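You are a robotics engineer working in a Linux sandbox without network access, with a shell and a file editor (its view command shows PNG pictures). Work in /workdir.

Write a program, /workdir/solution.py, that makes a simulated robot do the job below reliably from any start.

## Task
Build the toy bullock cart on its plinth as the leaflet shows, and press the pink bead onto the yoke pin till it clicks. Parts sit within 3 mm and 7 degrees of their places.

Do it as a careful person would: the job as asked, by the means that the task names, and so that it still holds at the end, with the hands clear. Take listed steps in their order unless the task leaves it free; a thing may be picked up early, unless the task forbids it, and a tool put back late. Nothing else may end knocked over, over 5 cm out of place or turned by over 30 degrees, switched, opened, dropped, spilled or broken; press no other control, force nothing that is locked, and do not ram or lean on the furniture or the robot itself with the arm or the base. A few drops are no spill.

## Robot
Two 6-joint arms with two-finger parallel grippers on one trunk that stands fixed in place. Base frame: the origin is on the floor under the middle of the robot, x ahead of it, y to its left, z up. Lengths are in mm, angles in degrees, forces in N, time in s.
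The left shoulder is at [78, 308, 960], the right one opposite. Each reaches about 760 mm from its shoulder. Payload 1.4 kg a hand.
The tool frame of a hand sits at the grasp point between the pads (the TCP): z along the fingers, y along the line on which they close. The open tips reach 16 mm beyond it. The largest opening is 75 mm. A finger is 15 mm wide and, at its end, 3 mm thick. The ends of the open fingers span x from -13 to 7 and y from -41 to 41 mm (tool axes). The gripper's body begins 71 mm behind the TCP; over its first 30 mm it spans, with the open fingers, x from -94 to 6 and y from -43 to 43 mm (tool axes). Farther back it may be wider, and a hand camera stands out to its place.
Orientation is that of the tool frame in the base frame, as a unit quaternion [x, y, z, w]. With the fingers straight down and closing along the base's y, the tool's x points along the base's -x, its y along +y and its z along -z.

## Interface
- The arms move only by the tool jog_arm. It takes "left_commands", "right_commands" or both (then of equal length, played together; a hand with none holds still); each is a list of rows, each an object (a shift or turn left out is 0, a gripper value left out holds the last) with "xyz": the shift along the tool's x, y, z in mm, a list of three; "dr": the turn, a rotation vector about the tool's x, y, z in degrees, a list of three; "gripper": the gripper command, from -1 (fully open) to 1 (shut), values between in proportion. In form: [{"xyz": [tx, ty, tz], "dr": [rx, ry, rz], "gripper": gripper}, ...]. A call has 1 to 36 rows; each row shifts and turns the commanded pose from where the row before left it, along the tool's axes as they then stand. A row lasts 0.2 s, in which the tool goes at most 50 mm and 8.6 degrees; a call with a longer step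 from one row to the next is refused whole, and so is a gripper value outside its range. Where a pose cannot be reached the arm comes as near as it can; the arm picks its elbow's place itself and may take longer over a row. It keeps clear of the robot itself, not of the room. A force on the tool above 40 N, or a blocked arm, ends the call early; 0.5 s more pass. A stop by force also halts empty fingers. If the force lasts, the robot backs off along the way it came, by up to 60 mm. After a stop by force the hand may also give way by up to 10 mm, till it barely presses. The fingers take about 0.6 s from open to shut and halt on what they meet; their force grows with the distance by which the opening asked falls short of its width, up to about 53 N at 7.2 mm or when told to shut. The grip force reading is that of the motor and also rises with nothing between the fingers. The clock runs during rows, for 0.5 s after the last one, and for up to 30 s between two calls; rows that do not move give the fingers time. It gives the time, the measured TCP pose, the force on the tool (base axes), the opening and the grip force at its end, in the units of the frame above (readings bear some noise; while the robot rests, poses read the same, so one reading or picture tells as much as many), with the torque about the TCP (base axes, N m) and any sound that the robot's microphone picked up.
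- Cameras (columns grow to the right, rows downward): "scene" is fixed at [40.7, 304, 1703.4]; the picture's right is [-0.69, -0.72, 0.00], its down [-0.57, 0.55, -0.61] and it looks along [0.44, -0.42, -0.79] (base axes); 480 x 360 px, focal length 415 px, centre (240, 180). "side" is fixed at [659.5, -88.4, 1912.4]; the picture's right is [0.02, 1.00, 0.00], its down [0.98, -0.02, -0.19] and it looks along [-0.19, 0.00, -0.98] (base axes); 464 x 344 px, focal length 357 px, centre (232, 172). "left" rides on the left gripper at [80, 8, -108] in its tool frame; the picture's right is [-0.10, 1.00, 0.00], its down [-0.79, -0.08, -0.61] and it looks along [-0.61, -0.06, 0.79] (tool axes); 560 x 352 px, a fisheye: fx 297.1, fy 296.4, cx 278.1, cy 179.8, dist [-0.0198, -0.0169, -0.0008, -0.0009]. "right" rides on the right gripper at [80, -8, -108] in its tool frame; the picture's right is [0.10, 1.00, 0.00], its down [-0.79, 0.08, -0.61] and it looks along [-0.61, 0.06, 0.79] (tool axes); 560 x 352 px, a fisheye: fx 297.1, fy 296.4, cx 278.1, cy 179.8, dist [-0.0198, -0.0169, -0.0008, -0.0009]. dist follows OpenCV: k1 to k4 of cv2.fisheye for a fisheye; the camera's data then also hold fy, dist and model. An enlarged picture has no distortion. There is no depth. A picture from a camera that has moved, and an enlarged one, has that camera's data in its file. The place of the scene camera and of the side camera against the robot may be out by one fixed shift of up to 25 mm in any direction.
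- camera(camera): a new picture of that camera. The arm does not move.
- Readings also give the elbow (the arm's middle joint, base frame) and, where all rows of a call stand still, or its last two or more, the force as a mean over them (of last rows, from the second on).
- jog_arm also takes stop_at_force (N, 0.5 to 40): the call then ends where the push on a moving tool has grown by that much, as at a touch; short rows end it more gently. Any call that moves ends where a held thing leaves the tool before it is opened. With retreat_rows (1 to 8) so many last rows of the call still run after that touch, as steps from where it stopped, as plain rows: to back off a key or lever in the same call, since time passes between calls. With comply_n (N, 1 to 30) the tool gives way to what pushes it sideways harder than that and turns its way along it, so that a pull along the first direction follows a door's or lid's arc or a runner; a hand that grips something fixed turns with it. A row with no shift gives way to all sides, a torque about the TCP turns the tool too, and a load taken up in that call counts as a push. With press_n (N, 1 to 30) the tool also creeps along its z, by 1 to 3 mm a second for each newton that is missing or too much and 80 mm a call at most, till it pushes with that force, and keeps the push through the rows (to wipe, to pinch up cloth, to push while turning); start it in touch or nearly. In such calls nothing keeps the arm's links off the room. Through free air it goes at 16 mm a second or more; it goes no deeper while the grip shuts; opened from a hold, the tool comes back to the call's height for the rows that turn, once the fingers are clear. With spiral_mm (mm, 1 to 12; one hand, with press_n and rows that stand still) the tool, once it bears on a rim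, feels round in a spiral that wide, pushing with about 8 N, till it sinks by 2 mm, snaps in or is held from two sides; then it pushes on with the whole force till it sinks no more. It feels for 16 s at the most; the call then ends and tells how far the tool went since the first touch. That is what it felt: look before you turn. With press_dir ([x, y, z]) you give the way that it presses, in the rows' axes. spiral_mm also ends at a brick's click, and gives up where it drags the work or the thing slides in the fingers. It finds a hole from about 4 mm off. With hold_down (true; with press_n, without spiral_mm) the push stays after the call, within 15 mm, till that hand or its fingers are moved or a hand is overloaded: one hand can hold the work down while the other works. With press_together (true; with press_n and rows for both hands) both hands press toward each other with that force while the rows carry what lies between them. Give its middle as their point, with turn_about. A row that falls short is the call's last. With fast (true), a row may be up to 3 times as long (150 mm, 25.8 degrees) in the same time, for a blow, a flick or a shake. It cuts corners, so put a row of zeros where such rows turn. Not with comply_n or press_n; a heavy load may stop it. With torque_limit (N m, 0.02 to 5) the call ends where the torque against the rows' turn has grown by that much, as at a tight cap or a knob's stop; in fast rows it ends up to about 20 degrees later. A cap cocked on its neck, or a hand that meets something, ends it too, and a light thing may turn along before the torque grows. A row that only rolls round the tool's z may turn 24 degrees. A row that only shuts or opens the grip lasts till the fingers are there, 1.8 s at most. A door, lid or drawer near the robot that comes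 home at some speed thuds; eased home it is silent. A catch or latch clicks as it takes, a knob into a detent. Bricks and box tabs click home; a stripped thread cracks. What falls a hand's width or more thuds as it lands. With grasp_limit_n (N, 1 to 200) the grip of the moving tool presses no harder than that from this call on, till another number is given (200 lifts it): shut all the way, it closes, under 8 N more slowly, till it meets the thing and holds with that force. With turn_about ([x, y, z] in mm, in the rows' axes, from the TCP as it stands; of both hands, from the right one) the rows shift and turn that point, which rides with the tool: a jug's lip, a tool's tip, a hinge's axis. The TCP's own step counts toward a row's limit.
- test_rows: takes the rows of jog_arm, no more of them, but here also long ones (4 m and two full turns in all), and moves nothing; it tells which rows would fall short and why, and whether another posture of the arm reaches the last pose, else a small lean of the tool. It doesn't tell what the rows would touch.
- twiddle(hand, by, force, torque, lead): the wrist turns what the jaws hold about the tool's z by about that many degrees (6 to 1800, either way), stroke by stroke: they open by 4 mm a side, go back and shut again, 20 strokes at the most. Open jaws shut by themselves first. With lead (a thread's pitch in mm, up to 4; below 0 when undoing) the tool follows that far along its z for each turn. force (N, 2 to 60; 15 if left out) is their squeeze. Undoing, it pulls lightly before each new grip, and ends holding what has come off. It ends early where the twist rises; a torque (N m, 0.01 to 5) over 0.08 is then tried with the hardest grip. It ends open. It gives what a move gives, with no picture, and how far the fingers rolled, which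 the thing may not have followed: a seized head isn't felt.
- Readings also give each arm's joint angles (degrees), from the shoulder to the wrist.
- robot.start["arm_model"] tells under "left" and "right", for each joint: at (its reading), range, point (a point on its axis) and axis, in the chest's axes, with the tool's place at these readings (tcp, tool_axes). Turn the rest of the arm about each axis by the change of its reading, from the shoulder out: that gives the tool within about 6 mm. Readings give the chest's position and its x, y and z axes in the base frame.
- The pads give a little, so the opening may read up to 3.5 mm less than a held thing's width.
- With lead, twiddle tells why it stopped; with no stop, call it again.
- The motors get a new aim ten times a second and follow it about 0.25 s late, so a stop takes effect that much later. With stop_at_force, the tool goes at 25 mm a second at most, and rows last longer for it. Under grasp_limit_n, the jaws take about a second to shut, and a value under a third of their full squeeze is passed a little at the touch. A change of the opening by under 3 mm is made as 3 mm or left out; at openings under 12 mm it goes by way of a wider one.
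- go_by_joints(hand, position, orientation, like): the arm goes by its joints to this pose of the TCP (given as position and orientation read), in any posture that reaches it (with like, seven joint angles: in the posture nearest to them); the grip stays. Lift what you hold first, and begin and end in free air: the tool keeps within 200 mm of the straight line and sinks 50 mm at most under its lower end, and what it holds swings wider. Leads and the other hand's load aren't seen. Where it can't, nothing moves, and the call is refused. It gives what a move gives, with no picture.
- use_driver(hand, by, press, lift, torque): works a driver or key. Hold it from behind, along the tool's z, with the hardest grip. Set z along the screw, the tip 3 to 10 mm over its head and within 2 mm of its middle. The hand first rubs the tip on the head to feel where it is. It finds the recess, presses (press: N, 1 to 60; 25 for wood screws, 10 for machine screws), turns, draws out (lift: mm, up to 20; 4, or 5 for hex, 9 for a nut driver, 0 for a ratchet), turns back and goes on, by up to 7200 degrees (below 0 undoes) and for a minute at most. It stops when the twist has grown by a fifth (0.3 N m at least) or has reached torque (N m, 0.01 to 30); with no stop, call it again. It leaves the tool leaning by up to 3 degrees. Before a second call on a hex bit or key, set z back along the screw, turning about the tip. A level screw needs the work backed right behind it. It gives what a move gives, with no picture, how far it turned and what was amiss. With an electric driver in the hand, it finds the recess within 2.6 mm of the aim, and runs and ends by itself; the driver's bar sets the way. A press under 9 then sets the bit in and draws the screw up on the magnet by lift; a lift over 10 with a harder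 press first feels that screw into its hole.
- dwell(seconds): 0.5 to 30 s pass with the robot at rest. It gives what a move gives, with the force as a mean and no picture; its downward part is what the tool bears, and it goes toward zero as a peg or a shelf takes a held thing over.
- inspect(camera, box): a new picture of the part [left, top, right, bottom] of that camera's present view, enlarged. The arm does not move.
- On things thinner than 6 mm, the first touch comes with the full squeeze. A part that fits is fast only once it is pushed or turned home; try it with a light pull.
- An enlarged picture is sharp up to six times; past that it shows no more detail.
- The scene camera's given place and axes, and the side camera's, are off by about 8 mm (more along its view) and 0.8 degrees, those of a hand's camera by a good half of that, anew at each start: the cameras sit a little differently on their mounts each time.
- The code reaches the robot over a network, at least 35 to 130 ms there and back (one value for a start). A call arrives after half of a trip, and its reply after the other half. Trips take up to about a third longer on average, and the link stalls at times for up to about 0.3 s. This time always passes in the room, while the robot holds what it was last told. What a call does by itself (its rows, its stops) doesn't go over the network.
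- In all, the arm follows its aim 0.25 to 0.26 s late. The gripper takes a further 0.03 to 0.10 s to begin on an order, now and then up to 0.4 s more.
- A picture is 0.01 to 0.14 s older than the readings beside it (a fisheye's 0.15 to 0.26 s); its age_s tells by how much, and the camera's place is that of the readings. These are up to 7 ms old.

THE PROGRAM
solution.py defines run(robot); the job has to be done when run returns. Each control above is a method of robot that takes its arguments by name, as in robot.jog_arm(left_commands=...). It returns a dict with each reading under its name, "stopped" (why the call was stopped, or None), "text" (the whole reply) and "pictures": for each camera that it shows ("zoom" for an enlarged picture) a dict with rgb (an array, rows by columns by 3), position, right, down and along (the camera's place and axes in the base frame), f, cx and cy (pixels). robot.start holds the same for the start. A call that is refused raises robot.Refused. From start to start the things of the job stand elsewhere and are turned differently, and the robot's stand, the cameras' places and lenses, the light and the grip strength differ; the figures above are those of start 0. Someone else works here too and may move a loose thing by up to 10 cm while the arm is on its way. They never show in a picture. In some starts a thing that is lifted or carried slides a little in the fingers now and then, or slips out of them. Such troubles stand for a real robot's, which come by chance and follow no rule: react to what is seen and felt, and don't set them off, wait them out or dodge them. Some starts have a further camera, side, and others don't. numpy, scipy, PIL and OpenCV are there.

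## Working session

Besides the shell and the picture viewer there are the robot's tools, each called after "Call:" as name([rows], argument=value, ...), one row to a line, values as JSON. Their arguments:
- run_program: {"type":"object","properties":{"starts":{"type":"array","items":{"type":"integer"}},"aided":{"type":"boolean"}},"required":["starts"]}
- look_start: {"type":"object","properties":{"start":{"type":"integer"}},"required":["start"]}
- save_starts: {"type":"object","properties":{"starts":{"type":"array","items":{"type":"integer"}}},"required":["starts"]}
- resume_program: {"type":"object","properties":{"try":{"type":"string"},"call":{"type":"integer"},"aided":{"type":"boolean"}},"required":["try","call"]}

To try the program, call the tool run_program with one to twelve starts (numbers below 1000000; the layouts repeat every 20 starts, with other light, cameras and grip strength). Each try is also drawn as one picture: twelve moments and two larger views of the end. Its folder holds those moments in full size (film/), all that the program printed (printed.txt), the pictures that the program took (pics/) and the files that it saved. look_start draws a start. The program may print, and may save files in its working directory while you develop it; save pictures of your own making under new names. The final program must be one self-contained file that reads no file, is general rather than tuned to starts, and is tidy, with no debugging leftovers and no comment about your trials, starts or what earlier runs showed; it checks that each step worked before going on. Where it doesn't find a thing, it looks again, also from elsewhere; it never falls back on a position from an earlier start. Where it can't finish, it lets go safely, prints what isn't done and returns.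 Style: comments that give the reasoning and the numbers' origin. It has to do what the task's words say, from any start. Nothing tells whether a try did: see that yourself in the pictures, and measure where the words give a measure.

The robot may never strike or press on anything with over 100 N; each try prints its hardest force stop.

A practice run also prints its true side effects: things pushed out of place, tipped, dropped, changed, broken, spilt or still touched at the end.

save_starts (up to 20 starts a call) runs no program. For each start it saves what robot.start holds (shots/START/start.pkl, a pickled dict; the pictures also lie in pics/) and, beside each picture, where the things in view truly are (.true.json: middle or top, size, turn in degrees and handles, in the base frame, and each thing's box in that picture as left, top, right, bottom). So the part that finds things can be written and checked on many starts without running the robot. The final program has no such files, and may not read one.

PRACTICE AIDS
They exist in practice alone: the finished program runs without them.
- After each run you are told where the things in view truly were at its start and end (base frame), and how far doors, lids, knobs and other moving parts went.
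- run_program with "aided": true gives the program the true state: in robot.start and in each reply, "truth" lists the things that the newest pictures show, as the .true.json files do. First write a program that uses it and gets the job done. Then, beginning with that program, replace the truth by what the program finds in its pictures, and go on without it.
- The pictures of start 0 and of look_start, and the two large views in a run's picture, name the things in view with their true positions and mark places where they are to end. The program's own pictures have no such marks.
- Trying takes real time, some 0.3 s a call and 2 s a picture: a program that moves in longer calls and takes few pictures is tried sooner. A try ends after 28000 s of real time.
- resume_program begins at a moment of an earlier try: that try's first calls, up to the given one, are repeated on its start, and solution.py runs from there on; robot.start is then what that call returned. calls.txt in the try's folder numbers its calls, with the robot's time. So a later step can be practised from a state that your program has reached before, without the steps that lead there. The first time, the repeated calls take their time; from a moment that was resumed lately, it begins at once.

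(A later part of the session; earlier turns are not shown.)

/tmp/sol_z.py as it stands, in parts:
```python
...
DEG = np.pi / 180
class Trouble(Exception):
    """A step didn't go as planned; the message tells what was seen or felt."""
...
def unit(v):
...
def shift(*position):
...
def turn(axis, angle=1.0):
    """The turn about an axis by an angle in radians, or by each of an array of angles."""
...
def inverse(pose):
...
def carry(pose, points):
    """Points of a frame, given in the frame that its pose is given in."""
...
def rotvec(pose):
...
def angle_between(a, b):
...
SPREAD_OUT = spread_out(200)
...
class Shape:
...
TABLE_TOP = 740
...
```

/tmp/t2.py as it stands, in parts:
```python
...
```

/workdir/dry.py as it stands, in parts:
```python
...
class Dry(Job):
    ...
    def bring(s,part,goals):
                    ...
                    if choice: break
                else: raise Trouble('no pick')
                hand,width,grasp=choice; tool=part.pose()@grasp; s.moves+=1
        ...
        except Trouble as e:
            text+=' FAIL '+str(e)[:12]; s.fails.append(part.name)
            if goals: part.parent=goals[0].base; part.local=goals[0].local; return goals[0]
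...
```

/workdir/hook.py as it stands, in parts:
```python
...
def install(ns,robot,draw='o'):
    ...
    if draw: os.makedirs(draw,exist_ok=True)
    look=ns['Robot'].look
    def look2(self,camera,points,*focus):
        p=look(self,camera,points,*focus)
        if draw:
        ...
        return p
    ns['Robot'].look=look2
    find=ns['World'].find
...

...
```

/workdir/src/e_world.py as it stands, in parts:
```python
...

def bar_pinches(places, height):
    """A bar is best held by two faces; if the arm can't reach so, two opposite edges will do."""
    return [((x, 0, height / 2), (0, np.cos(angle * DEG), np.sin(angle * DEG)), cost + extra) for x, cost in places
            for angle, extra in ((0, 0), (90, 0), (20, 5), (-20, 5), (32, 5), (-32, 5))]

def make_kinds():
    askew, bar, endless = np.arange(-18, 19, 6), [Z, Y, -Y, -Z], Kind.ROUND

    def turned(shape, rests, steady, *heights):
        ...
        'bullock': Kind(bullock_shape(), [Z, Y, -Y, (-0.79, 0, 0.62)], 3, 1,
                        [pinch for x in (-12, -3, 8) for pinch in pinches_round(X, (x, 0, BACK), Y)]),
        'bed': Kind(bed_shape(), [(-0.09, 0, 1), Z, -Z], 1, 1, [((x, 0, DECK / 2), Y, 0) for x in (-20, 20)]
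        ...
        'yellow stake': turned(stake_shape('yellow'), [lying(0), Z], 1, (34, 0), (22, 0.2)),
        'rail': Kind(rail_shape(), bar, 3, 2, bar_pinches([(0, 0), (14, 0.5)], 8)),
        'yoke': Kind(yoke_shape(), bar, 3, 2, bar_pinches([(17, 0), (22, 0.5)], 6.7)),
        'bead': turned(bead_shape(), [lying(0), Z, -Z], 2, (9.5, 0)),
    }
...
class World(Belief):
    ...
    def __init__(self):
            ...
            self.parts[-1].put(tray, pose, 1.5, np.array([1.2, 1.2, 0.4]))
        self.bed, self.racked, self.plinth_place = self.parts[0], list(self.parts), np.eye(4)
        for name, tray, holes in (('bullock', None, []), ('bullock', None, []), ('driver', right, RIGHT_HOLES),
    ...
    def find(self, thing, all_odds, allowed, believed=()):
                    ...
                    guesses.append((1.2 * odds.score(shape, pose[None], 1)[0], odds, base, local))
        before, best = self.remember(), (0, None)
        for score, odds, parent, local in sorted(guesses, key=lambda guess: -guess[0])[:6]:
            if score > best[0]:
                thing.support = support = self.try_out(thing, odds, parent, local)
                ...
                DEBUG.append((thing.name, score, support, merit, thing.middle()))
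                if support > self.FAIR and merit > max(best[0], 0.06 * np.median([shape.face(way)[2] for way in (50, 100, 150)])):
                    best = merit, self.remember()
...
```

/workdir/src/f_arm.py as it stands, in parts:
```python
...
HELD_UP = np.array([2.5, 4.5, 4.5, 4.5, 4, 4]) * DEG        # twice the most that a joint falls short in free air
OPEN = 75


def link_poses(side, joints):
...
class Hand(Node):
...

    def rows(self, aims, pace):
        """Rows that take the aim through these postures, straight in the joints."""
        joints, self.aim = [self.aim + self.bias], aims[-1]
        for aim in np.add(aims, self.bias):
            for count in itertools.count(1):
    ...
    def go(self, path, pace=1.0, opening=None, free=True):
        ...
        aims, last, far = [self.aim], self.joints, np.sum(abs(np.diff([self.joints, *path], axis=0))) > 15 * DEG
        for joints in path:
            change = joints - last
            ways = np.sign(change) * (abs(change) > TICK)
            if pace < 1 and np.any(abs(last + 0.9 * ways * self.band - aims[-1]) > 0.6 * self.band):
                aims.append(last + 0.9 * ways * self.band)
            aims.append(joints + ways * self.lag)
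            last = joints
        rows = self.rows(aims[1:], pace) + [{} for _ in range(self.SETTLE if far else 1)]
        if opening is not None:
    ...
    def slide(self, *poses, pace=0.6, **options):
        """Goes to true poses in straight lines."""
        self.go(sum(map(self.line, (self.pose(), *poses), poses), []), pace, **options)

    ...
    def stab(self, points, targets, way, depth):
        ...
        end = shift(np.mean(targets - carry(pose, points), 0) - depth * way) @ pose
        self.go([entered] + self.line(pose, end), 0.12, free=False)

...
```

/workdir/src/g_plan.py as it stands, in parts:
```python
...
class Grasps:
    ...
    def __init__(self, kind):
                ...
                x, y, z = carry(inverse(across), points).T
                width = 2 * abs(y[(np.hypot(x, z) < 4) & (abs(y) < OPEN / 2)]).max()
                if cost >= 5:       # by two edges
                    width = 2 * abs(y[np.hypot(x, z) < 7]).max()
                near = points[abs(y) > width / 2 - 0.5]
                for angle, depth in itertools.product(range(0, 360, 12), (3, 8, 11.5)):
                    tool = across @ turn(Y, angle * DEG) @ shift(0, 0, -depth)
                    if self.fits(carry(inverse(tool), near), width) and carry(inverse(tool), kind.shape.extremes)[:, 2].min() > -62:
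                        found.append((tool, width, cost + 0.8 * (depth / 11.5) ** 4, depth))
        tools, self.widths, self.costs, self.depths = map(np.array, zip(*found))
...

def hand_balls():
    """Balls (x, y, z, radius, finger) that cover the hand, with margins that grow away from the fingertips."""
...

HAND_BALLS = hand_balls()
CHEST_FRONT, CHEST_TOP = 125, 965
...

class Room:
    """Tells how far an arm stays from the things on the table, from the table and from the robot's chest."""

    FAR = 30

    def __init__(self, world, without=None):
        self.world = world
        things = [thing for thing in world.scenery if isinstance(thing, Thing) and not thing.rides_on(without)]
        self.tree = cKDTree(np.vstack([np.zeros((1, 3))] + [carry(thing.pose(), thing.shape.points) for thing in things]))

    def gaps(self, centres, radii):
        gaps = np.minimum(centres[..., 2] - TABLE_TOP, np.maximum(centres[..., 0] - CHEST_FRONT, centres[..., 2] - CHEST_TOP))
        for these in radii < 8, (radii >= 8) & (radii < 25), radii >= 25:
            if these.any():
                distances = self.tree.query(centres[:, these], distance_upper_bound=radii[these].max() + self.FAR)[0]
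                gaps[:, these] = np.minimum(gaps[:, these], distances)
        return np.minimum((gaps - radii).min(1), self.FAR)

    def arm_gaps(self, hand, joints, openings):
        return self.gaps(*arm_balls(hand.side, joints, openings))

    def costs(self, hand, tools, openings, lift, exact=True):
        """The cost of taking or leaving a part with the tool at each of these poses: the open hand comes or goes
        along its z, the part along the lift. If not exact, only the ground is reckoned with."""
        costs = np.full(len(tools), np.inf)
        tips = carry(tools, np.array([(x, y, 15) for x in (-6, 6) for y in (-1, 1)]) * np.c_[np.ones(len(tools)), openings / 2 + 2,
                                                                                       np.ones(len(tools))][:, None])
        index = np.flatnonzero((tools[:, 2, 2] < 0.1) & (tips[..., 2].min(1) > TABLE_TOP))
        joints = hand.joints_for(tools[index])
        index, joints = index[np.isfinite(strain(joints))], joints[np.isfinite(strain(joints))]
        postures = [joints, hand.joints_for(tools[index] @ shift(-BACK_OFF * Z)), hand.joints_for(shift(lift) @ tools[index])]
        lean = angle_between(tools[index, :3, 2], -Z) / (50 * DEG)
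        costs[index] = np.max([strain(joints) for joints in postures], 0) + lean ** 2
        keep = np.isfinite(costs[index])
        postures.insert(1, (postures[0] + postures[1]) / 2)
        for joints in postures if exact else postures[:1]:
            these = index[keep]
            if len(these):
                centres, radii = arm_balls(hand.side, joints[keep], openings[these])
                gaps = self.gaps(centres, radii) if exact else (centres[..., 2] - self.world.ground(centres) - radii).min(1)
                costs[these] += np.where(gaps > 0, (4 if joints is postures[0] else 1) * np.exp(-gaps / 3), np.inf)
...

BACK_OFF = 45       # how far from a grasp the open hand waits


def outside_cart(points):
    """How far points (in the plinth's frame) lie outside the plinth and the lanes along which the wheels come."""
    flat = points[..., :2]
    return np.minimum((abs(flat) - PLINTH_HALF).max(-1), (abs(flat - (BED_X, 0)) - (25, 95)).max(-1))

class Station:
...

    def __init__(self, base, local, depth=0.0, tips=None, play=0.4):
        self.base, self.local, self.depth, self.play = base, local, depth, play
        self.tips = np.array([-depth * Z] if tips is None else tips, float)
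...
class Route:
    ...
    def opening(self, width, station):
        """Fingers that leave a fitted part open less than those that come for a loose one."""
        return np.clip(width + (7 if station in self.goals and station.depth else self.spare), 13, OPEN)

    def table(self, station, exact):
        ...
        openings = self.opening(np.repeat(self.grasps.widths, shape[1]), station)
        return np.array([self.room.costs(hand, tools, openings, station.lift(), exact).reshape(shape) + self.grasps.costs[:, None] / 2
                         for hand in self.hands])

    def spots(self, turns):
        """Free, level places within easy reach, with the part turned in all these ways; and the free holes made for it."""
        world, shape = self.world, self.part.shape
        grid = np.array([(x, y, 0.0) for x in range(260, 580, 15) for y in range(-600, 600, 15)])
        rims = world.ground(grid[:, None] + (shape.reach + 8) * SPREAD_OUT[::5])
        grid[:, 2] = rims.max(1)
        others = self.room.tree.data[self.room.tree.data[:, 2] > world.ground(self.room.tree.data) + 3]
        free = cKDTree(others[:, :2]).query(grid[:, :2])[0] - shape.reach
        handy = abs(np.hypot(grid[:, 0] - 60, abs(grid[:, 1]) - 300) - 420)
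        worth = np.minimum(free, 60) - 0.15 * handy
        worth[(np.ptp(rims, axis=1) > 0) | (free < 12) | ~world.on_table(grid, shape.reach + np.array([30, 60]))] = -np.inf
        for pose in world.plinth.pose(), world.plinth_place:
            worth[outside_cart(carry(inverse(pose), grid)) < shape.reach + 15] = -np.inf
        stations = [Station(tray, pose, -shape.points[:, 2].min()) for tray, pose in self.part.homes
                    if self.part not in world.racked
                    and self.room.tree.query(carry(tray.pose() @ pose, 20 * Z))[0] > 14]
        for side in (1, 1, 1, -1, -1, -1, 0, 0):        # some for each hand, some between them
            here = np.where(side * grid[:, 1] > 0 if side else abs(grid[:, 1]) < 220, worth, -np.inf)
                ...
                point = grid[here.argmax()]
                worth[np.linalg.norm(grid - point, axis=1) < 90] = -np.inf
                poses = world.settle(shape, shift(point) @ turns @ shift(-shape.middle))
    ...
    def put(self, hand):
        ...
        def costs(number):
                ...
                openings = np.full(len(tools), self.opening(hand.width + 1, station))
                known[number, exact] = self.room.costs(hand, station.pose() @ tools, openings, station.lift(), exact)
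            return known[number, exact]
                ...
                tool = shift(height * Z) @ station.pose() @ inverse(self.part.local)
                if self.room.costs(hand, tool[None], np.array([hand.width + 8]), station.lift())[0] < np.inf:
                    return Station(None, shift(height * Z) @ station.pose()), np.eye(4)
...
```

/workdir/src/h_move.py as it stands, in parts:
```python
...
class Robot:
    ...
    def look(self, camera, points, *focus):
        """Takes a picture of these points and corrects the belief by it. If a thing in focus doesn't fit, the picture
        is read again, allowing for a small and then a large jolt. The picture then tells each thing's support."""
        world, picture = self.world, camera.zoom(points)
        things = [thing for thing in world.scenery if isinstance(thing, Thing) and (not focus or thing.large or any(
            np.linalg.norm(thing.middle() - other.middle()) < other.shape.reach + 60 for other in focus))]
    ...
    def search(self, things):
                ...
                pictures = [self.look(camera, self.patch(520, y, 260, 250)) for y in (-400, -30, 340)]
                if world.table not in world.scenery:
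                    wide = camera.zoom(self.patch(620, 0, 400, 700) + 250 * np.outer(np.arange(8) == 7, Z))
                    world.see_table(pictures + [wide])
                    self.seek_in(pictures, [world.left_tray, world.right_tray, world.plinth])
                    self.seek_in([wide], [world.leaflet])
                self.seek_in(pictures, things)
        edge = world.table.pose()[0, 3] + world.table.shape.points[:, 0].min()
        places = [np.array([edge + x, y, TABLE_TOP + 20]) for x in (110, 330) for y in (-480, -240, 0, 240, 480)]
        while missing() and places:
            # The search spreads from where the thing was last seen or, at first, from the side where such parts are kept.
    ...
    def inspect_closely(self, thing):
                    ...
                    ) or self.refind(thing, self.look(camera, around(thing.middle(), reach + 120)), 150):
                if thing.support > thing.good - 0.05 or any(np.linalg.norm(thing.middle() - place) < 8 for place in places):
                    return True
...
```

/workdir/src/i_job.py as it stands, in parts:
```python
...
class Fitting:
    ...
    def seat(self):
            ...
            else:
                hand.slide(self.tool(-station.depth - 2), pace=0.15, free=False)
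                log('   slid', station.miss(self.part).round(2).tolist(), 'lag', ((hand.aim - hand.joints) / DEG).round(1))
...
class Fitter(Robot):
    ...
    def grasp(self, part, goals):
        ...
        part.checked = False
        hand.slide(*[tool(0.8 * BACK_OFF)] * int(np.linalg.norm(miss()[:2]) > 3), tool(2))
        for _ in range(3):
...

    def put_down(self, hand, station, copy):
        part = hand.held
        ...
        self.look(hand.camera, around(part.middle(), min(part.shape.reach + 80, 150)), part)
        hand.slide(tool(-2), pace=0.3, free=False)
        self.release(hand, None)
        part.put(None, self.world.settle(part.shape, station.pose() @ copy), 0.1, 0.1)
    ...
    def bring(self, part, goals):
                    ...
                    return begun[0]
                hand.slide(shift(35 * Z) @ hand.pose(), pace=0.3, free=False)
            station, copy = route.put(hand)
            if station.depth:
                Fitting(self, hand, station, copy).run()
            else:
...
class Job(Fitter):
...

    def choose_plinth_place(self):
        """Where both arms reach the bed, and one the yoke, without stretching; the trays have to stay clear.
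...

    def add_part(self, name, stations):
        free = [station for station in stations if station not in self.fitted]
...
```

```bash
cd /workdir && cp -r src src_025 && cat > /tmp/e1.py <<'E'
from ed import edit
edit('g',
("class Room:","BACK_OFF = 45", '''class Room:
    """Tells how far an arm stays from the things on the table, from the table and from the robot's chest."""

    FAR = 30

    def __init__(self, world, without=None):
        things = [thing for thing in world.scenery if isinstance(thing, Thing) and not thing.rides_on(without)]
        self.world, self.points = world, np.vstack([np.zeros((1, 3))] + [carry(thing.pose(), thing.shape.points) for thing in things])
        # The larger a ball, the thinner the cloud of points that will do for it.
        self.trees = [cKDTree(self.points[np.unique(self.points // size @ (1, 1e4, 1e8), return_index=True)[1]], balanced_tree=False)
                      for size in (1, 3, 8)]

    def gaps(self, centres, radii, far=FAR):
        gaps = np.minimum(centres[..., 2] - TABLE_TOP, np.maximum(centres[..., 0] - CHEST_FRONT, centres[..., 2] - CHEST_TOP))
        gaps, classes = np.minimum((gaps - radii).min(1), far), np.digitize(radii, (8, 25))
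        for size in np.unique(classes)[::-1]:
            these, clear = classes == size, gaps > -5
            distances = self.trees[size].query(centres[clear][:, these], distance_upper_bound=radii[these].max() + far)[0]
            gaps[clear] = np.minimum(gaps[clear], (distances - radii[these]).min(1))
        return gaps

    def arm_gaps(self, hand, joints, openings):
        return self.gaps(*arm_balls(hand.side, joints, openings))

    def crowding(self, tools, openings, lift, graze=1.5, exact=True):
        """The cost of tight room for the hand at each of these poses: the open hand comes or goes along its z, the part
        along the lift. The arm is soft, so it may graze things by a little. If not exact, only the ground counts."""
        centres, radii = hand_balls(tools, openings), HAND_BALLS[:, 3]
        back, costs = -BACK_OFF * tools[:, None, :3, 2], np.zeros(len(tools))
        for move, weight, few in ((0 * back, 4, 1), (0.3 * back, 1, 3), (back, 1, 5), (0 * back + lift, 1, 3))[:4 if exact else 1]:
            keep, these = np.isfinite(costs), (radii > 10) | (np.arange(len(radii)) % few == 0)
            moved = centres[keep][:, these] + move[keep]
            gaps = self.gaps(moved, radii[these], 8) if exact else (moved[..., 2] - self.world.ground(moved) - radii[these]).min(1, initial=8)
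            costs[keep] += np.where(gaps > -graze, weight * (np.exp(-gaps / 3) - np.exp(-8 / 3)), np.inf)
        return costs

    def costs(self, hands, tools, openings, lift, **options):
        """The cost, by hand and pose, of taking or leaving a part with the tool at these poses."""
        costs = np.array([awkwardness(hand, tools, lift) for hand in hands])
        for hand, own in zip(hands, costs):
            these = np.flatnonzero(np.isfinite(own))
            own[these[self.gaps(forearm_balls(hand.side, hand.joints_for(tools[these])), np.full(6, FOREARM_RADIUS), 1) < 0]] = np.inf
        these = np.isfinite(costs).any(0)
        costs[:, these] += self.crowding(tools[these], openings[these], lift, **options)
        return costs


def awkwardness(hand, tools, lift):
    """The cost of the tool's lean, and of the arm's postures as it comes to each of these poses and leaves it."""
    costs, these = np.full(len(tools), np.inf), tools[:, 2, 2] < 0.1
    tools = tools[these]
    postures = hand.joints_for(np.array([tools, tools @ shift(-BACK_OFF * Z), shift(lift) @ tools]))
    costs[these] = strain(postures).max(0) + (angle_between(tools[:, :3, 2], -Z) / (45 * DEG)) ** 2
    return costs


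'''),
("HAND_BALLS = hand_balls()","class Room:",'''HAND_BALLS = cover_hand()
CHEST_FRONT, CHEST_TOP, FOREARM_RADIUS, BACK_OFF = 125, 965, 55, 45        # the last: how far from a grasp the open hand waits


def hand_balls(tools, openings):
    return carry(tools, HAND_BALLS[:, :3] + np.asarray(openings)[..., None, None] / 2 * HAND_BALLS[:, 4:] * Y)


def forearm_balls(side, joints):
    elbow, wrist = (pose[:, None, :3, 3] for pose in link_poses(side, joints)[1:3])
    return wrist + np.linspace(0, 1, 6)[:, None] * (elbow - wrist)


def arm_balls(side, joints, openings):
    """Centres and radii of the balls of the hand and the forearm, in each of these postures."""
    return (np.hstack([hand_balls(link_poses(side, joints)[-1], openings), forearm_balls(side, joints)]),
            np.r_[HAND_BALLS[:, 3], np.full(6, FOREARM_RADIUS)])


'''),
("def hand_balls():","def cover_hand():"),
("BACK_OFF = 45       # how far from a grasp the open hand waits\n\n\n",""),
("width + (7 if station in self.goals and station.depth else self.spare)","width + (5 if station.depth and station in self.goals else self.spare)"),
('''        return np.array([self.room.costs(hand, tools, openings, station.lift(), exact).reshape(shape) + self.grasps.costs[:, None] / 2
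                         for hand in self.hands])''','''        return self.room.costs(self.hands, tools, openings, station.lift(), exact=exact).reshape(2, *shape) + self.grasps.costs[:, None] / 2'''),
("others = self.room.tree.data[self.room.tree.data[:, 2] > world.ground(self.room.tree.data) + 3]","others = self.room.points[self.room.points[:, 2] > world.ground(self.room.points) + 3]"),
("self.room.tree.query(","self.room.trees[0].query("),
("self.room.costs(hand, station.pose() @ tools, openings, station.lift(), exact)","self.room.costs([hand], station.pose() @ tools, openings, station.lift(), graze=4, exact=exact)[0]"),
("self.room.costs(hand, tool[None], np.array([hand.width + 8]), station.lift())[0] < np.inf","self.room.costs([hand], tool[None], np.array([hand.width + 8]), station.lift(), graze=4)[0, 0] < np.inf"),
("for angle, depth in itertools.product(range(0, 360, 12), (3, 8, 11.5)):","for angle, depth in itertools.product(range(0, 360, 12), (3, 8, 11.5, 13.5)):"),
("cost + 0.8 * (depth / 11.5) ** 4","cost + 0.8 * (depth / 11.5) ** 6"),
)
edit('e',
("bar_pinches([(0, 0), (14, 0.5)], 8)","bar_pinches([(0, 0), (10, 0.3), (30, 1)], 8)"),
("bar_pinches([(17, 0), (22, 0.5)], 6.7)","bar_pinches([(12, 0.5), (17, 0), (34, 1)], 6.7)"),
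)
E
python /tmp/e1.py && OMP_NUM_THREADS=1 python /tmp/t2.py | cut -c1-150 | tail -22; cat ed.py
```

```text
Sat Dec 26 11:36:16 2026    /tmp/prof

         1127220 function calls (1124993 primitive calls) in 8.919 seconds

   Ordered by: internal time
   List reduced from 300 to 12 due to restriction <12>

   ncalls  tottime  percall  cumtime  percall filename:lineno(function)
      186    6.004    0.032    6.029    0.032 /tmp/sol_z.py:1620(gaps)
    39840    0.760    0.000    0.760    0.000 {built-in method numpy._core._multiarray_umath.interp}
    17549    0.514    0.000    0.532    0.000 /tmp/sol_z.py:48(carry)
       18    0.270    0.015    0.475    0.026 /tmp/sol_z.py:1613(__init__)
     9960    0.239    0.000    1.137    0.000 /tmp/sol_z.py:1565(fits)
    23582    0.237    0.000    0.237    0.000 {method 'reduce' of 'numpy.ufunc' objects}
       55    0.073    0.001    0.073    0.001 {method 'argsort' of 'numpy.ndarray' objects}
    38655    0.072    0.000    0.174    0.000 /tmp/sol_z.py:25(frame)
    10629    0.069    0.000    0.131    0.000 /tmp/sol_z.py:37(turn)
        6    0.055    0.009    1.961    0.327 /tmp/sol_z.py:1548(__init__)
       33    0.052    0.002    6.101    0.185 /tmp/sol_z.py:1632(crowding)
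    17181    0.042    0.000    0.129    0.000 /tmp/sol_z.py:43(inverse)


def edit(p,*pairs):
    p=p if '/' in p or p.endswith('.py') else [f for f in __import__('glob').glob('/workdir/src/%s*.py'%p)][0]
    s=open(p).read()
    for pair in pairs:
        if len(pair)==3:
            a,z,b=pair; assert s.count(a)==1,(p,a,s.count(a)); i=s.index(a); j=s.index(z,i+1) if z else len(s); s=s[:i]+b+s[j:]
        else:
            a,b=pair; assert s.count(a)==1,(p,a,s.count(a)); s=s.replace(a,b)
    open(p,'w').write(s)
```

```bash
cd /workdir && python - <<'E'
from ed import edit
edit('dry.py',("else: raise Trouble('no pick')","""else:
                    a=route.table(rest,True).min(-1); b=np.array(route.tables[:len(route.goals)]).min(0)
                    raise Trouble('pick %s goal %s'%(np.isfinite(a).sum(1),np.isfinite(b).sum(1)))"""),("str(e)[:12]","str(e)[:40]"))
E
cat > dryall.sh <<'E'
export OMP_NUM_THREADS=1 OPENBLAS_NUM_THREADS=1; cd /workdir
echo "$@" | tr ' ' '\n' | xargs -P2 -I{} sh -c 'python dry.py {} > /tmp/dry_{}.txt 2>&1'
for s in "$@"; do cat /tmp/dry_$s.txt; done
E
time bash dryall.sh 0 1 4 5 6 13 14 15
```

```text
== 0 moves 21 total 96 fails [] 34 s
   plinth to [ 420. -110.  740.] [  0.   0. -90.] cost 7.3638166881341975  | plinth: R1(30)>(30 e117) | bullock: R6(61)>(61 e145) | bullock: R3(43)>(43 e77) | bed: L5(30)>(27 e91) | wheel: L0(6)>(8 e67) | wheel: L1(0)>(45 e84) | linchpin: L2(19)>(17 e91) | linchpin: L5(31)>(31 e59) | driver: R9(18)>(78 e144) | churn: R7(31)>(67 e88) | yellow: R1(6)>(4 e78) | yellow: R1(18)>(18 e81) | red: R0(6)>(3 e82) | red: R0(6)>(6 e78) | red: R0(18)>(19 e70) | red: R1(18)>(19 e99) | rail: R3(6)>(6 e75) | rail: R12(21)>(21 e76) | yoke: R14(21)>(21 e85) | bead: L23(13)>via[470 220 0.0](11 e91) L7(24)>(66 e79)
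== 1 moves 22 total 102 fails [] 35 s
   plinth to [420. -50. 740.] [  0.   0. -90.] cost 4.456749450918274  | plinth: R1(30)>(31 e96) | bullock: R0(15)>(17 e82) | bullock: R9(44)>via[568 -107 1.0](45 e68) R0(16)>(16 e100) | bed: L5(30)>(30 e110) | wheel: L0(3)>(3 e73) | wheel: L1(3)>(29 e79) | linchpin: L4(17)>(18 e99) | linchpin: L5(29)>(31 e68) | driver: R6(26)>(67 e82) | churn: R12(34)>(68 e60) | yellow: R1(6)>(6 e72) | yellow: R1(18)>(19 e66) | red: R0(6)>(5 e64) | red: R0(18)>(19 e69) | red: R1(18)>(18 e93) | red: R1(30)>(30 e77) | rail: R5(18)>(16 e67) | rail: R14(21)>(21 e70) | yoke: R14(21)>(21 e70) | bead: L22(40)>via[435 488 0.0](37 e90) L7(24)>(67 e100)
== 4 moves 19 total 134 fails ['bullock', 'bullock'] 35 s
   plinth to [440. -40. 740.] [  -0.   -0. -100.] cost 5.994246375085152  | plinth: L2(42)>(41 e105) | bullock: FAIL pick [ 0 12] goal [204 311] | bullock: FAIL pick [0 9] goal [199 284] | bed: L5(30)>(28 e107) | wheel: L0(3)>(1 e67) | wheel: L5(3)>(72 e80) | linchpin: L8(24)>(63 e133) | linchpin: L43(48)>(43 e63) | driver: R22(39)>via[386 -539 0.0](38 e109) R4(12)>(79 e136) | churn: R1(29)>(28 e66) | yellow: R1(18)>(17 e67) | yellow: R4(18)>(19 e51) | red: R0(18)>(19 e62) | red: R1(18)>(15 e83) | red: R1(30)>(29 e70) | red: R1(30)>(28 e54) | rail: R5(30)>(31 e78) | rail: R14(27)>(27 e71) | yoke: R14(27)>(26 e78) | bead: L6(31)>(40 e68)
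== 5 moves 18 total 90 fails ['plinth', 'bullock', 'bed'] 24 s
   plinth to [550. -20. 740.] [  0.   0. -10.] cost 22.04692868780659  | plinth: FAIL pick [15 18] goal [ 63 103] | bullock: FAIL pick [  0 219] goal [118 137] | bullock: R2(43)>(41 e68) | bed: FAIL pick [15  0] goal [229 140] | wheel: L2(6)>(38 e91) | wheel: L1(21)>(40 e80) | linchpin: L2(6)>(7 e65) | linchpin: L5(31)>(30 e60) | driver: R13(19)>via[484 -501 0.0](11 e72) R4(24)>(67 e106) | churn: R1(29)>(29 e66) | yellow: R1(30)>(30 e89) | yellow: R2(30)>(28 e74) | red: R0(6)>(4 e70) | red: R0(18)>(16 e62) | red: R1(30)>(30 e63) | red: L7(66)>(67 e104) | rail: R6(18)>(20 e66) | rail: R15(27)>(27 e80) | yoke: R23(39)>(40 e56) | bead: L8(9)>(79 e65)
== 6 moves 20 total 87 fails ['bullock'] 32 s
   plinth to [420. -80. 740.] [  0.   0. -90.] cost 5.279239535445799  | plinth: R0(6)>(8 e84) | bullock: R2(15)>(17 e92) | bullock: FAIL pick [0 0] goal [109 277] | bed: L5(30)>(30 e103) | wheel: L0(6)>(5 e68) | wheel: L1(3)>(44 e86) | linchpin: L3(40)>(41 e113) | linchpin: L24(12)>via[470 394 0.0](10 e92) L11(36)>(52 e67) | driver: R4(49)>(41 e92) | churn: R7(30)>(66 e76) | yellow: R1(6)>(7 e82) | yellow: R1(18)>(19 e73) | red: R0(6)>(6 e67) | red: R0(6)>(6 e70) | red: R0(18)>(17 e58) | red: R1(18)>(17 e96) | rail: R4(6)>(4 e63) | rail: R12(21)>(21 e65) | yoke: R14(27)>(26 e93) | bead: L7(12)>(76 e97)
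== 13 moves 21 total 80 fails [] 26 s
   plinth to [420.  10. 740.] [  0.   0. -90.] cost 5.074194657976396  | plinth: R5(18)>(15 e52) | bullock: R0(6)>(8 e66) | bullock: R8(33)>via[568 -62 1.0](33 e57) R0(16)>(16 e103) | bed: L5(30)>(29 e122) | wheel: L0(3)>(5 e90) | wheel: L0(6)>(21 e81) | linchpin: L2(6)>(4 e51) | linchpin: L3(16)>(19 e114) | driver: R6(17)>(79 e134) | churn: R1(29)>(28 e61) | yellow: R2(18)>(18 e66) | yellow: R7(30)>(31 e72) | red: R1(30)>(30 e69) | red: R1(30)>(29 e72) | red: R1(18)>(19 e67) | red: R2(30)>(31 e57) | rail: R5(30)>(29 e69) | rail: R9(30)>(33 e57) | yoke: R14(27)>(27 e74) | bead: L7(34)>(55 e95)
== 14 moves 20 total 81 fails [] 27 s
   plinth to [420.  10. 740.] [  0.   0. -90.] cost 5.183087808536957  | plinth: R4(30)>(29 e85) | bullock: R0(12)>(7 e73) | bullock: R1(28)>(30 e99) | bed: L5(30)>(31 e122) | wheel: L0(3)>(2 e88) | wheel: L0(6)>(24 e83) | linchpin: L9(24)>(67 e138) | linchpin: L2(4)>(7 e59) | driver: R4(4)>(77 e126) | churn: R1(29)>(30 e65) | yellow: R2(18)>(18 e67) | yellow: R7(30)>(30 e72) | red: R1(30)>(31 e71) | red: R1(30)>(29 e72) | red: R1(18)>(17 e65) | red: R2(30)>(28 e51) | rail: R5(30)>(30 e70) | rail: R14(27)>(26 e65) | yoke: R14(27)>(27 e74) | bead: L7(9)>(79 e122)
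== 15 moves 21 total 94 fails ['bed'] 36 s
   plinth to [420.  60. 740.] [ 0.  0. 90.] cost 10.958766599897459  | linchpin*: L2(6)>(8 e90) | plinth: L1(30)>(31 e90) | bullock: R1(23)>(23 e73) | bullock: R14(55)>via[575 179 1.0](55 e46) L2(16)>(16 e67) | bed: FAIL pick [15  0] goal [110 172] | wheel: L0(6)>(4 e67) | wheel: L1(12)>(44 e86) | linchpin: L5(18)>(19 e89) | linchpin: L12(48)>(42 e66) | driver: R13(35)>(64 e78) | churn: R0(3)>(8 e74) | yellow: R1(18)>(19 e87) | yellow: R2(6)>(5 e68) | red: R0(6)>(4 e70) | red: R0(6)>(4 e68) | red: R0(6)>(6 e85) | red: R1(18)>(17 e57) | rail: R5(18)>(16 e82) | rail: R9(42)>(42 e91) | yoke: R16(27)>(27 e51) | bead: L10(23)>(67 e106)
real	2m12.825s
user	4m9.511s
sys	0m0.449s
```

```bash
cd /workdir && cat > /tmp/e1.py <<'E'
from ed import edit
edit('f',
('''    def rows(self, aims, pace):
        """Rows that take the aim through these postures, straight in the joints."""
        joints, self.aim = [self.aim + self.bias], aims[-1]
        for aim in np.add(aims, self.bias):''','''    def rows(self, aims, paces):
        """Rows that take the aim through these postures, straight in the joints and at such shares of the full speed."""
        joints, self.aim = [self.aim + self.bias], aims[-1]
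        for aim, pace in zip(np.add(aims, self.bias), np.broadcast_to(paces, len(aims))):'''),
('''        for joints in path:
            change = joints - last
            ways = np.sign(change) * (abs(change) > TICK)
            if pace < 1 and np.any(abs(last + 0.9 * ways * self.band - aims[-1]) > 0.6 * self.band):
                aims.append(last + 0.9 * ways * self.band)
            aims.append(joints + ways * self.lag)
            last = joints
        rows = self.rows(aims[1:], pace) + [{} for _ in range(self.SETTLE if far else 1)]''',
'''        paces = []
        for joints, speed in zip(path, np.broadcast_to(pace, len(path))):
            change = joints - last
            ways = np.sign(change) * (abs(change) > TICK)
            if speed < 1 and np.any(abs(last + 0.9 * ways * self.band - aims[-1]) > 0.6 * self.band):
                aims.append(last + 0.9 * ways * self.band)
                paces.append(max(speed, 0.4))
            aims.append(joints + ways * self.lag)
            paces.append(speed)
            last = joints
        rows = self.rows(aims[1:], paces) + [{} for _ in range(self.SETTLE if far else 1)]'''),
('''        """Goes to true poses in straight lines."""
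        self.go(sum(map(self.line, (self.pose(), *poses), poses), []), pace, **options)''',
'''        """Goes to true poses in straight lines, all at one pace or each at its own."""
        lines = list(map(self.line, (self.pose(), *poses), poses))
        self.go(sum(lines, []), np.repeat(np.broadcast_to(pace, len(poses)), [len(line) for line in lines]), **options)'''),
("OPEN = 75\n","OPEN = 75\nGENTLY = 0.1        # of the full speed: 24 mm a second, at which a touch on the table stays far under 40 N\n"),
("self.go([entered] + self.line(pose, end), 0.12, free=False)","self.go([entered] + self.line(pose, end), GENTLY, free=False)"),
)
edit('e',
('''        for score, odds, parent, local in sorted(guesses, key=lambda guess: -guess[0])[:6]:
            if score > best[0]:''','''        for score, odds, parent, local in sorted(guesses, key=lambda guess: -guess[0])[:5 if thing.large else 15]:
            if 0.55 * score > best[0]:      # else it could hardly win'''),
('''                if support > self.FAIR and merit > max(best[0], 0.06 * np.median([shape.face(way)[2] for way in (50, 100, 150)])):''',
'''                if support > self.FAIR + 0.05 and merit > max(best[0], least) and self.on_table(thing.middle(), (-5, 20)):'''),
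('''        before, best = self.remember(), (0, None)
''','''        before, best, least = self.remember(), (0, None), 0.12 * np.median([shape.face(way)[2] for way in (50, 100, 150)])
'''),
('''                        [pinch for x in (-12, -3, 8) for pinch in pinches_round(X, (x, 0, BACK), Y)]),''',
'''                        [pinch for x in (-24, -12, -3, 8) for pinch in pinches_round(X, (x, 0, BACK), Y, -min(x + 12, 0) / 8)]
                        + pinches_round(neck, (37, 0, 52.9), Y, 4)[::2] + [((x, y, 3.3), Z, 4) for x in (-2, 30) for y in (-6, 6)]
                        + [((x, y, 21), X if y else Y, 4) for x in (19.9, -24) for y in (-7, 0, 7)]),'''),
("    askew, bar, endless = np.arange(-18, 19, 6), [Z, Y, -Y, -Z], Kind.ROUND\n","    askew, bar, endless, neck = np.arange(-18, 19, 6), [Z, Y, -Y, -Z], Kind.ROUND, unit((24.7, 0, 5.1))\n"),
("turned(bead_shape(), [lying(0), Z, -Z], 2, (9.5, 0))","turned(bead_shape(), [lying(0), Z, lying(78), -Z], 3, (9.5, 0))"),
("for angle, extra in ((0, 0), (90, 0), (20, 5), (-20, 5), (32, 5), (-32, 5))]","for angle, extra in ((0, 0), (90, 0), (12, 5), (-12, 5), (22, 5), (-22, 5), (32, 5), (-32, 5))]"),
)
edit('g',
('''                width = 2 * abs(y[(np.hypot(x, z) < 4) & (abs(y) < OPEN / 2)]).max()
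                if cost >= 5:       # by two edges
                    width = 2 * abs(y[np.hypot(x, z) < 7]).max()
''','''                spans = abs(y[np.hypot(x, z) < (7 if cost >= BY_EDGES else 4)])
                width = 2 * spans[spans < max(15, spans.min() + 3)].max()
'''),
("(abs(flat - (BED_X, 0)) - (25, 95))","(abs(flat - (BED_X, 0)) - (22, 105))"),
("    def __init__(self, base, local, depth=0.0, tips=None, play=0.4):\n        self.base, self.local, self.depth, self.play = base, local, depth, play",
 "    def __init__(self, base, local, depth=0.0, tips=None, play=0.4, upright=1):\n        self.base, self.local, self.depth, self.play, self.upright = base, local, depth, play, upright"),
("def costs(self, hands, tools, openings, lift, **options):","def costs(self, hands, tools, openings, station, **options):"),
("awkwardness(hand, tools, lift) for hand in hands","awkwardness(hand, tools, station.lift(), station.upright) for hand in hands"),
("self.crowding(tools[these], openings[these], lift, **options)","self.crowding(tools[these], openings[these], station.lift(), **options)"),
("def awkwardness(hand, tools, lift):","def awkwardness(hand, tools, lift, upright):"),
('''    costs, these = np.full(len(tools), np.inf), tools[:, 2, 2] < 0.1
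    tools = tools[these]
    postures = hand.joints_for(np.array([tools, tools @ shift(-BACK_OFF * Z), shift(lift) @ tools]))
    costs[these] = strain(postures).max(0) + (angle_between(tools[:, :3, 2], -Z) / (45 * DEG)) ** 2
    return costs''','''    lifts, costs = np.broadcast_to(lift, tools.shape[:-2] + (3,)), strain(hand.joints_for(tools))
    these = np.isfinite(costs) & (tools[..., 2, 2] < 0.1)
    tools, costs[~these] = tools[these], np.inf
    ends = strain(hand.joints_for(np.array([tools @ shift(-BACK_OFF * Z), shift(lifts[these]) @ tools])))
    costs[these] = np.maximum(costs[these], ends.max(0)) + upright * (angle_between(tools[:, :3, 2], -Z) / (45 * DEG)) ** 2
    return costs'''),
("openings, station.lift(), exact=exact).reshape","openings, station, exact=exact).reshape"),
("openings, station.lift(), graze=4, exact=exact)","openings, station, graze=4, exact=exact)"),
("np.array([hand.width + 8]), station.lift(), graze=4)","np.array([hand.width + 8]), station, graze=4)"),
("    def spots(self, turns):","        stations = [Station(tray, pose,",'''    def spots(self, turns):
        """Free, level places within easy reach, with the part turned in all these ways; and the free holes made for it."""
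        world, shape, points = self.world, self.part.shape, self.room.trees[1].data
        if self.part.large:
            return [Station(None, pose) for pose in world.plinth_stops]
        grid = np.array([(x, y, 0.0) for x in range(260, 600, 10) for y in range(-600, 600, 10)])
        rims = world.ground(grid[:, None] + (0.7 * shape.reach + 8) * SPREAD_OUT[::5])
        grid[:, 2], free = rims.max(1), np.zeros(len(grid))
        for level in np.unique(grid[:, 2]):
            these = grid[:, 2] == level
            free[these] = cKDTree(points[points[:, 2] > level + 3, :2]).query(grid[these, :2])[0] - shape.reach
        handy = abs(np.hypot(grid[:, 0] - 60, abs(grid[:, 1]) - 300) - 420)
        worth = np.minimum(free, 60) - 0.2 * handy
        worth[(np.ptp(rims, axis=1) > 0) | (free < 5) | ~world.on_table(grid, 0.7 * shape.reach + np.array([30, 55]))] = -np.inf
        for pose in world.plinth.pose(), world.plinth_place:
            worth[outside_cart(carry(inverse(pose), grid)) < shape.reach + 15] = -np.inf
'''),
("        for side in (1, 1, 1, -1, -1, -1, 0, 0):        # some for each hand, some between them","        for side in (1, 1, 1, -1, -1, -1, -1, 0, 0):        # some for each hand, some between them"),
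("worth[np.linalg.norm(grid - point, axis=1) < 90] = -np.inf","worth[np.linalg.norm(grid - point, axis=1) < 70] = -np.inf"),
)
edit('e',
("def bar_pinches(places, height):","BY_EDGES = 5     # the cost of such a pinch\n\n\ndef bar_pinches(places, height):"),
("for angle, extra in ((0, 0), (90, 0), (12, 5), (-12, 5), (22, 5), (-22, 5), (32, 5), (-32, 5))]","for angle in (0, 90, 12, -12, 22, -22, 32, -32)]"),
("cost + extra) for x, cost in places","cost + BY_EDGES * (angle % 90 > 0)) for x, cost in places"),
("self.bed, self.racked, self.plinth_place = self.parts[0], list(self.parts), np.eye(4)","self.bed, self.racked = self.parts[0], list(self.parts)\n        self.plinth_place, self.plinth_stops = np.eye(4), []        # where it is to stand, and where it may on the way"),
)
edit('h',
('''                if world.table not in world.scenery:
                    wide = camera.zoom(self.patch(620, 0, 400, 700) + 250 * np.outer(np.arange(8) == 7, Z))
                    world.see_table(pictures + [wide])
                    self.seek_in(pictures, [world.left_tray, world.right_tray, world.plinth])
                    self.seek_in([wide], [world.leaflet])
                self.seek_in(pictures, things)''','''                wide = camera.zoom(self.patch(620, 0, 400, 700) + 250 * np.outer(np.arange(8) == 7, Z))
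                if world.table not in world.scenery:
                    world.see_table(pictures + [wide])
                    self.seek_in(pictures, [world.left_tray, world.right_tray, world.plinth])
                    self.seek_in([wide], [world.leaflet])
                if camera.name == 'scene':      # the things found so far have corrected the camera's place
                    world.see_table(pictures + [wide])
                self.seek_in(pictures, things)'''),
('''        world, picture = self.world, camera.zoom(points)
        things =''','''        return self.read(camera.zoom(points), *focus)

    def read(self, picture, *focus):
        """Corrects the belief by a picture. If a thing in focus doesn't fit, the picture is read again, allowing for
        a small and then a large jolt. The picture then tells each thing's support."""
        world, camera = self.world, picture.camera
        things ='''),
('''        """Takes a picture of these points and corrects the belief by it. If a thing in focus doesn't fit, the picture
        is read again, allowing for a small and then a large jolt. The picture then tells each thing's support."""
''',''),
('''                if thing.support > thing.good - 0.05 or any(np.linalg.norm(thing.middle() - place) < 8 for place in places):''',
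'''                agrees = any(np.linalg.norm(thing.middle() - place) < 5 for place in places)
                if thing.support > thing.good - (0.12 if agrees else 0.03):'''),
)
edit('i',
("        hand.slide(*[tool(0.8 * BACK_OFF)] * int(np.linalg.norm(miss()[:2]) > 3), tool(2))","        aside = int(np.linalg.norm(miss()[:2]) > 3)\n        hand.slide(*[tool(0.8 * BACK_OFF)] * aside, tool(11), tool(2), pace=[0.5] * (1 + aside) + [GENTLY])"),
("        hand.slide(tool(-2), pace=0.3, free=False)\n","        hand.slide(tool(7), tool(-2), pace=(0.3, GENTLY), free=False)\n"),
("hand.slide(self.tool(-station.depth - 2), pace=0.15, free=False)","hand.slide(self.tool(-station.depth - 2), pace=GENTLY, free=False)"),
('''                hand.slide(shift(35 * Z) @ hand.pose(), pace=0.3, free=False)
''','''                hand.slide(shift(35 * Z) @ hand.pose(), pace=0.3, free=False)
                if part.name in ('rail', 'yoke'):
                    self.see_roll(hand, part)
'''),
("    def put_down(self, hand, station, copy):",'''    def see_roll(self, hand, bar):
        """A bar that is pinched by two edges may stay so, or roll till its faces lie on the pads."""
        world, tilt = self.world, (np.arctan2(bar.local[1, 2], bar.local[1, 1]) + np.pi / 4) % (np.pi / 2) - np.pi / 4
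        if abs(tilt) > 6 * DEG:
            picture, before, tries = hand.camera.zoom(near_fingers(hand, bar)), world.remember(), []
            for roll in np.linspace(0, tilt, int(abs(tilt) / (8 * DEG)) + 2):
                bar.local = bar.local @ shift(bar.shape.middle) @ turn(X, roll) @ shift(-bar.shape.middle)
                bar.loosen(3, 0.7)
                tries.append((self.read(picture, bar).support.get(bar, 0), world.remember()))
                log('   roll', round(roll / DEG), 'of', round(tilt / DEG), round(tries[-1][0], 2), 'left', round(np.arctan2(bar.local[1, 2], bar.local[1, 1]) / DEG, 1))
                world.restore(before)
            world.restore(max(tries, key=lambda one: one[0])[1])

    def put_down(self, hand, station, copy):'''),
("    def choose_plinth_place(self):","    def add_part(",'''    def plinth_places(self):
        """The plinth's own pose, and others near the table's edge in which it is clear of the trays. Each has a cost:
        for the move, for tight room, and for loose parts that would have to be cleared away."""
        world, yaws = self.world, turn(Z, np.arange(-180, 180, 5) * DEG)
        x, y, k = (grid.ravel() for grid in np.meshgrid((0, 12, 25, 45), np.arange(-180, 240, 5), np.arange(len(yaws))))
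        edge = world.table.shape.points[:, 0].min() + abs(yaws[k, 0, :2]) @ PLINTH_HALF
        poses = world.table.pose() @ shift(np.c_[edge + x, y, 0 * x]) @ yaws[k]
        rims = np.vstack([carry(thing.pose(), thing.shape.points[::3]) for thing in (world.left_tray, world.right_tray)])
        gaps = outside_cart(carry(inverse(poses), rims[abs(rims[:, 2] - TABLE_TOP - 8) < 4])).min(1)
        costs = 3 + 12 * np.exp(-gaps / 6)
        order = np.argsort(costs + x / 15)
        order = order[gaps[order] > 4]
        order = order[np.unique((k // 3 + 100 * (y // 30))[order], return_index=True)[1]]      # the best of each neighbourhood
        poses, costs = np.vstack([world.plinth.pose()[None], poses[order]]), np.r_[0, costs[order]]
        for part in self.loose_parts():
            costs += 3 * (outside_cart(carry(inverse(poses) @ part.pose(), part.shape.extremes)).min(1) < 14)
        return poses, costs

    def choose_plinth_place(self):
        """The plinth is loose, and mostly stands where the arms reach it only at full stretch. This imagines the whole
        job done at each of its places, and returns the one where that is easiest; None if that is where it stands."""
        world, hands = self.world, self.hands
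        places, costs = self.plinth_places()
        world.plinth_stops, real = places[1::len(places) // 40 + 1], world.remember()
        work = [(world.plinth, Station(None, world.plinth.pose()))] + [
            pair for name, stations in self.steps for pair in zip(world.named(name), stations)]
        picks = [Route(world, hands, part, [], 14).table(Station(None, part.pose(), 12), True).min(-1) for part, _ in work]
        world.scenery = [world.plinth]
        for (part, station), pick in zip(work, picks):
            route = Route(world, hands, part, [], 5)
            tools, copies = (station.pose() @ route.grasps.tools).reshape(-1, 4, 4), route.grasps.tools.shape[1]
            tools, grasps = tools[tools[:, 2, 2] < 0.1], np.flatnonzero(tools[:, 2, 2] < 0.1) // copies
            crowding = route.room.crowding(tools, route.opening(route.grasps.widths[grasps], station), station.lift())
            moves, best = places @ inverse(world.plinth.pose()), np.full(len(places), 25.0)
            for hand, own in zip(hands, pick):
                # A loose part can be put down and taken anew in any other way.
                anew = np.inf if part in world.racked else Route.REGRASP + (3 if np.isfinite(own).any() else 12)
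                totals = crowding + route.grasps.costs[grasps] / 2 + np.minimum(own[grasps], anew)
                order = np.argsort(totals)[:np.sum(totals < 25)]
                order = order[np.unique(np.round(3 * tools[order, :3, 1:3]), axis=0, return_index=True)[1]]     # one for each direction
                best = np.minimum(best, (totals[order] + awkwardness(hand, moves[:, None] @ tools[order], (
                    moves[:, :3, :3] @ station.lift())[:, None], station.upright)).min(1, initial=np.inf))
            best[0] *= part is not world.plinth
            costs += best + best ** 2 / 20      # one hard step is worse than several that are a little awkward
            if part is not world.plinth:
                part.parent, part.local = station.base, station.local
                world.scenery.append(part)
        world.restore(real)
        log('plinth to', places[costs.argmin()][:3, 3].round(), (rotvec(places[costs.argmin()]) / DEG).round(), 'cost %.0f stay %.0f of %d' % (costs.min(), costs[0], len(costs)))
        return places[costs.argmin()] if costs.argmin() else None

    def place_plinth(self):
        world = self.world
        self.survey()
        place = self.choose_plinth_place()
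        world.plinth_place = world.plinth.pose() if place is None else place
        for part in self.loose_parts():
            if outside_cart(carry(inverse(world.plinth_place) @ part.pose(), part.shape.extremes)).min() < 14:
                self.bring(part, None)
        if place is not None:
            self.bring(world.plinth, [Station(None, place)])
        self.plinth_ready = True

'''),
)
edit('hook.py',
("    look=ns['Robot'].look\n    def look2(self,camera,points,*focus):\n        p=look(self,camera,points,*focus)","    look=ns['Robot'].read\n    def look2(self,picture,*focus):\n        p=look(self,picture,*focus); camera=p.camera"),
("ns['Robot'].look=look2","ns['Robot'].read=look2"))
E
python /tmp/e1.py && time bash dryall.sh 4 5 6 15
```

```text
== 4 moves 25 total 137 fails [] 78 s
   plinth to [401. -47. 740.] [  0.   0. -90.] cost 149 stay 330 of 70 | linchpin*: L4(0)>(1 e84) | plinth: L2(42)>(40 e112) | bullock: R19(40)>via[597 -3 1.0](78 e100) R2(38)>(38 e81) | bullock: R24(38)>via[593 -406 0.0](36 e92) R13(15)>via[557 -433 1.0](75 e99) R0(18)>(20 e95) | bed: L5(30)>(31 e115) | wheel: L0(3)>(5 e75) | wheel: L1(0)>(31 e86) | linchpin: L10(48)>(41 e102) | linchpin: L11(48)>(43 e78) | driver: R23(39)>via[376 -554 0.0](39 e107) R5(12)>(77 e132) | churn: R0(16)>(20 e66) | yellow: R1(6)>(5 e75) | yellow: R1(18)>(18 e70) | red: R0(6)>(7 e71) | red: R0(18)>(16 e66) | red: R1(18)>(19 e98) | red: R1(18)>(17 e53) | rail: R4(6)>(4 e58) | rail: R10(13)>(13 e62) | yoke: R14(28)>(28 e92) | bead: L6(31)>(42 e63)
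== 5 moves 22 total 98 fails [] 64 s
   plinth to [454. -29. 740.] [  0.   0. -89.] cost 147 stay 441 of 39 | plinth: L2(42)>(41 e73) | bullock: R0(6)>(8 e63) | bullock: R9(25)>via[590 -394 1.0](24 e62) R1(23)>(22 e73) | bed: L5(30)>(30 e107) | wheel: L2(0)>(1 e72) | wheel: L2(9)>(52 e85) | linchpin: L3(42)>(41 e119) | linchpin: L6(31)>(30 e54) | driver: R13(19)>via[446 -564 0.0](10 e73) R4(24)>(68 e116) | churn: R1(29)>(28 e64) | yellow: R2(18)>(18 e60) | yellow: R7(30)>(31 e74) | red: R1(18)>(16 e77) | red: R1(18)>(17 e58) | red: R1(30)>(32 e77) | red: R1(30)>(31 e60) | rail: R6(30)>(30 e70) | rail: R14(22)>(20 e52) | yoke: R15(28)>(27 e69) | bead: L7(9)>(76 e105)
== 6 moves 20 total 80 fails ['bullock'] 69 s
   plinth to [435. -85. 740.] [  0.   0. -75.] cost 161 stay 278 of 61 | plinth: R0(6)>(8 e82) | bullock: R1(17)>(20 e70) | bullock: FAIL pick [0 0] goal [185 547] | bed: L5(30)>(30 e91) | wheel: L0(6)>(5 e61) | wheel: L1(0)>(32 e83) | linchpin: L3(8)>(7 e82) | linchpin: L23(12)>via[462 427 0.0](10 e92) L10(36)>(52 e70) | driver: R4(49)>(41 e91) | churn: R6(30)>(66 e80) | yellow: R1(6)>(5 e78) | yellow: R1(18)>(19 e74) | red: R0(6)>(6 e76) | red: R0(6)>(6 e67) | red: R0(18)>(17 e65) | red: R1(18)>(17 e94) | rail: R4(6)>(4 e71) | rail: R10(13)>(13 e65) | yoke: R14(28)>(28 e90) | bead: L7(12)>(76 e75)
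== 15 moves 21 total 103 fails [] 85 s
   plinth to [489.  66. 740.] [  0.   0. -36.] cost 147 stay 304 of 83 | linchpin*: L2(6)>(8 e90) | plinth: L1(30)>(31 e72) | bullock: R0(16)>(16 e58) | bullock: R3(32)>(32 e54) | bed: L5(30)>(31 e89) | wheel: L0(3)>(1 e68) | wheel: L0(12)>(5 e71) | linchpin: L4(18)>(19 e86) | linchpin: L9(36)>(54 e86) | driver: R10(30)>(92 e112) | churn: R1(28)>(28 e62) | yellow: R1(30)>(29 e65) | yellow: L3(54)>(55 e97) | red: R1(30)>(28 e61) | red: R2(42)>(44 e68) | red: L2(42)>(42 e117) | red: L3(42)>(41 e81) | rail: R10(13)>(15 e61) | rail: R13(23)>(23 e61) | yoke: R16(36)>(36 e56) | bead: L16(18)>(77 e84)
real	2m44.755s
user	4m53.815s
sys	0m2.198s
```

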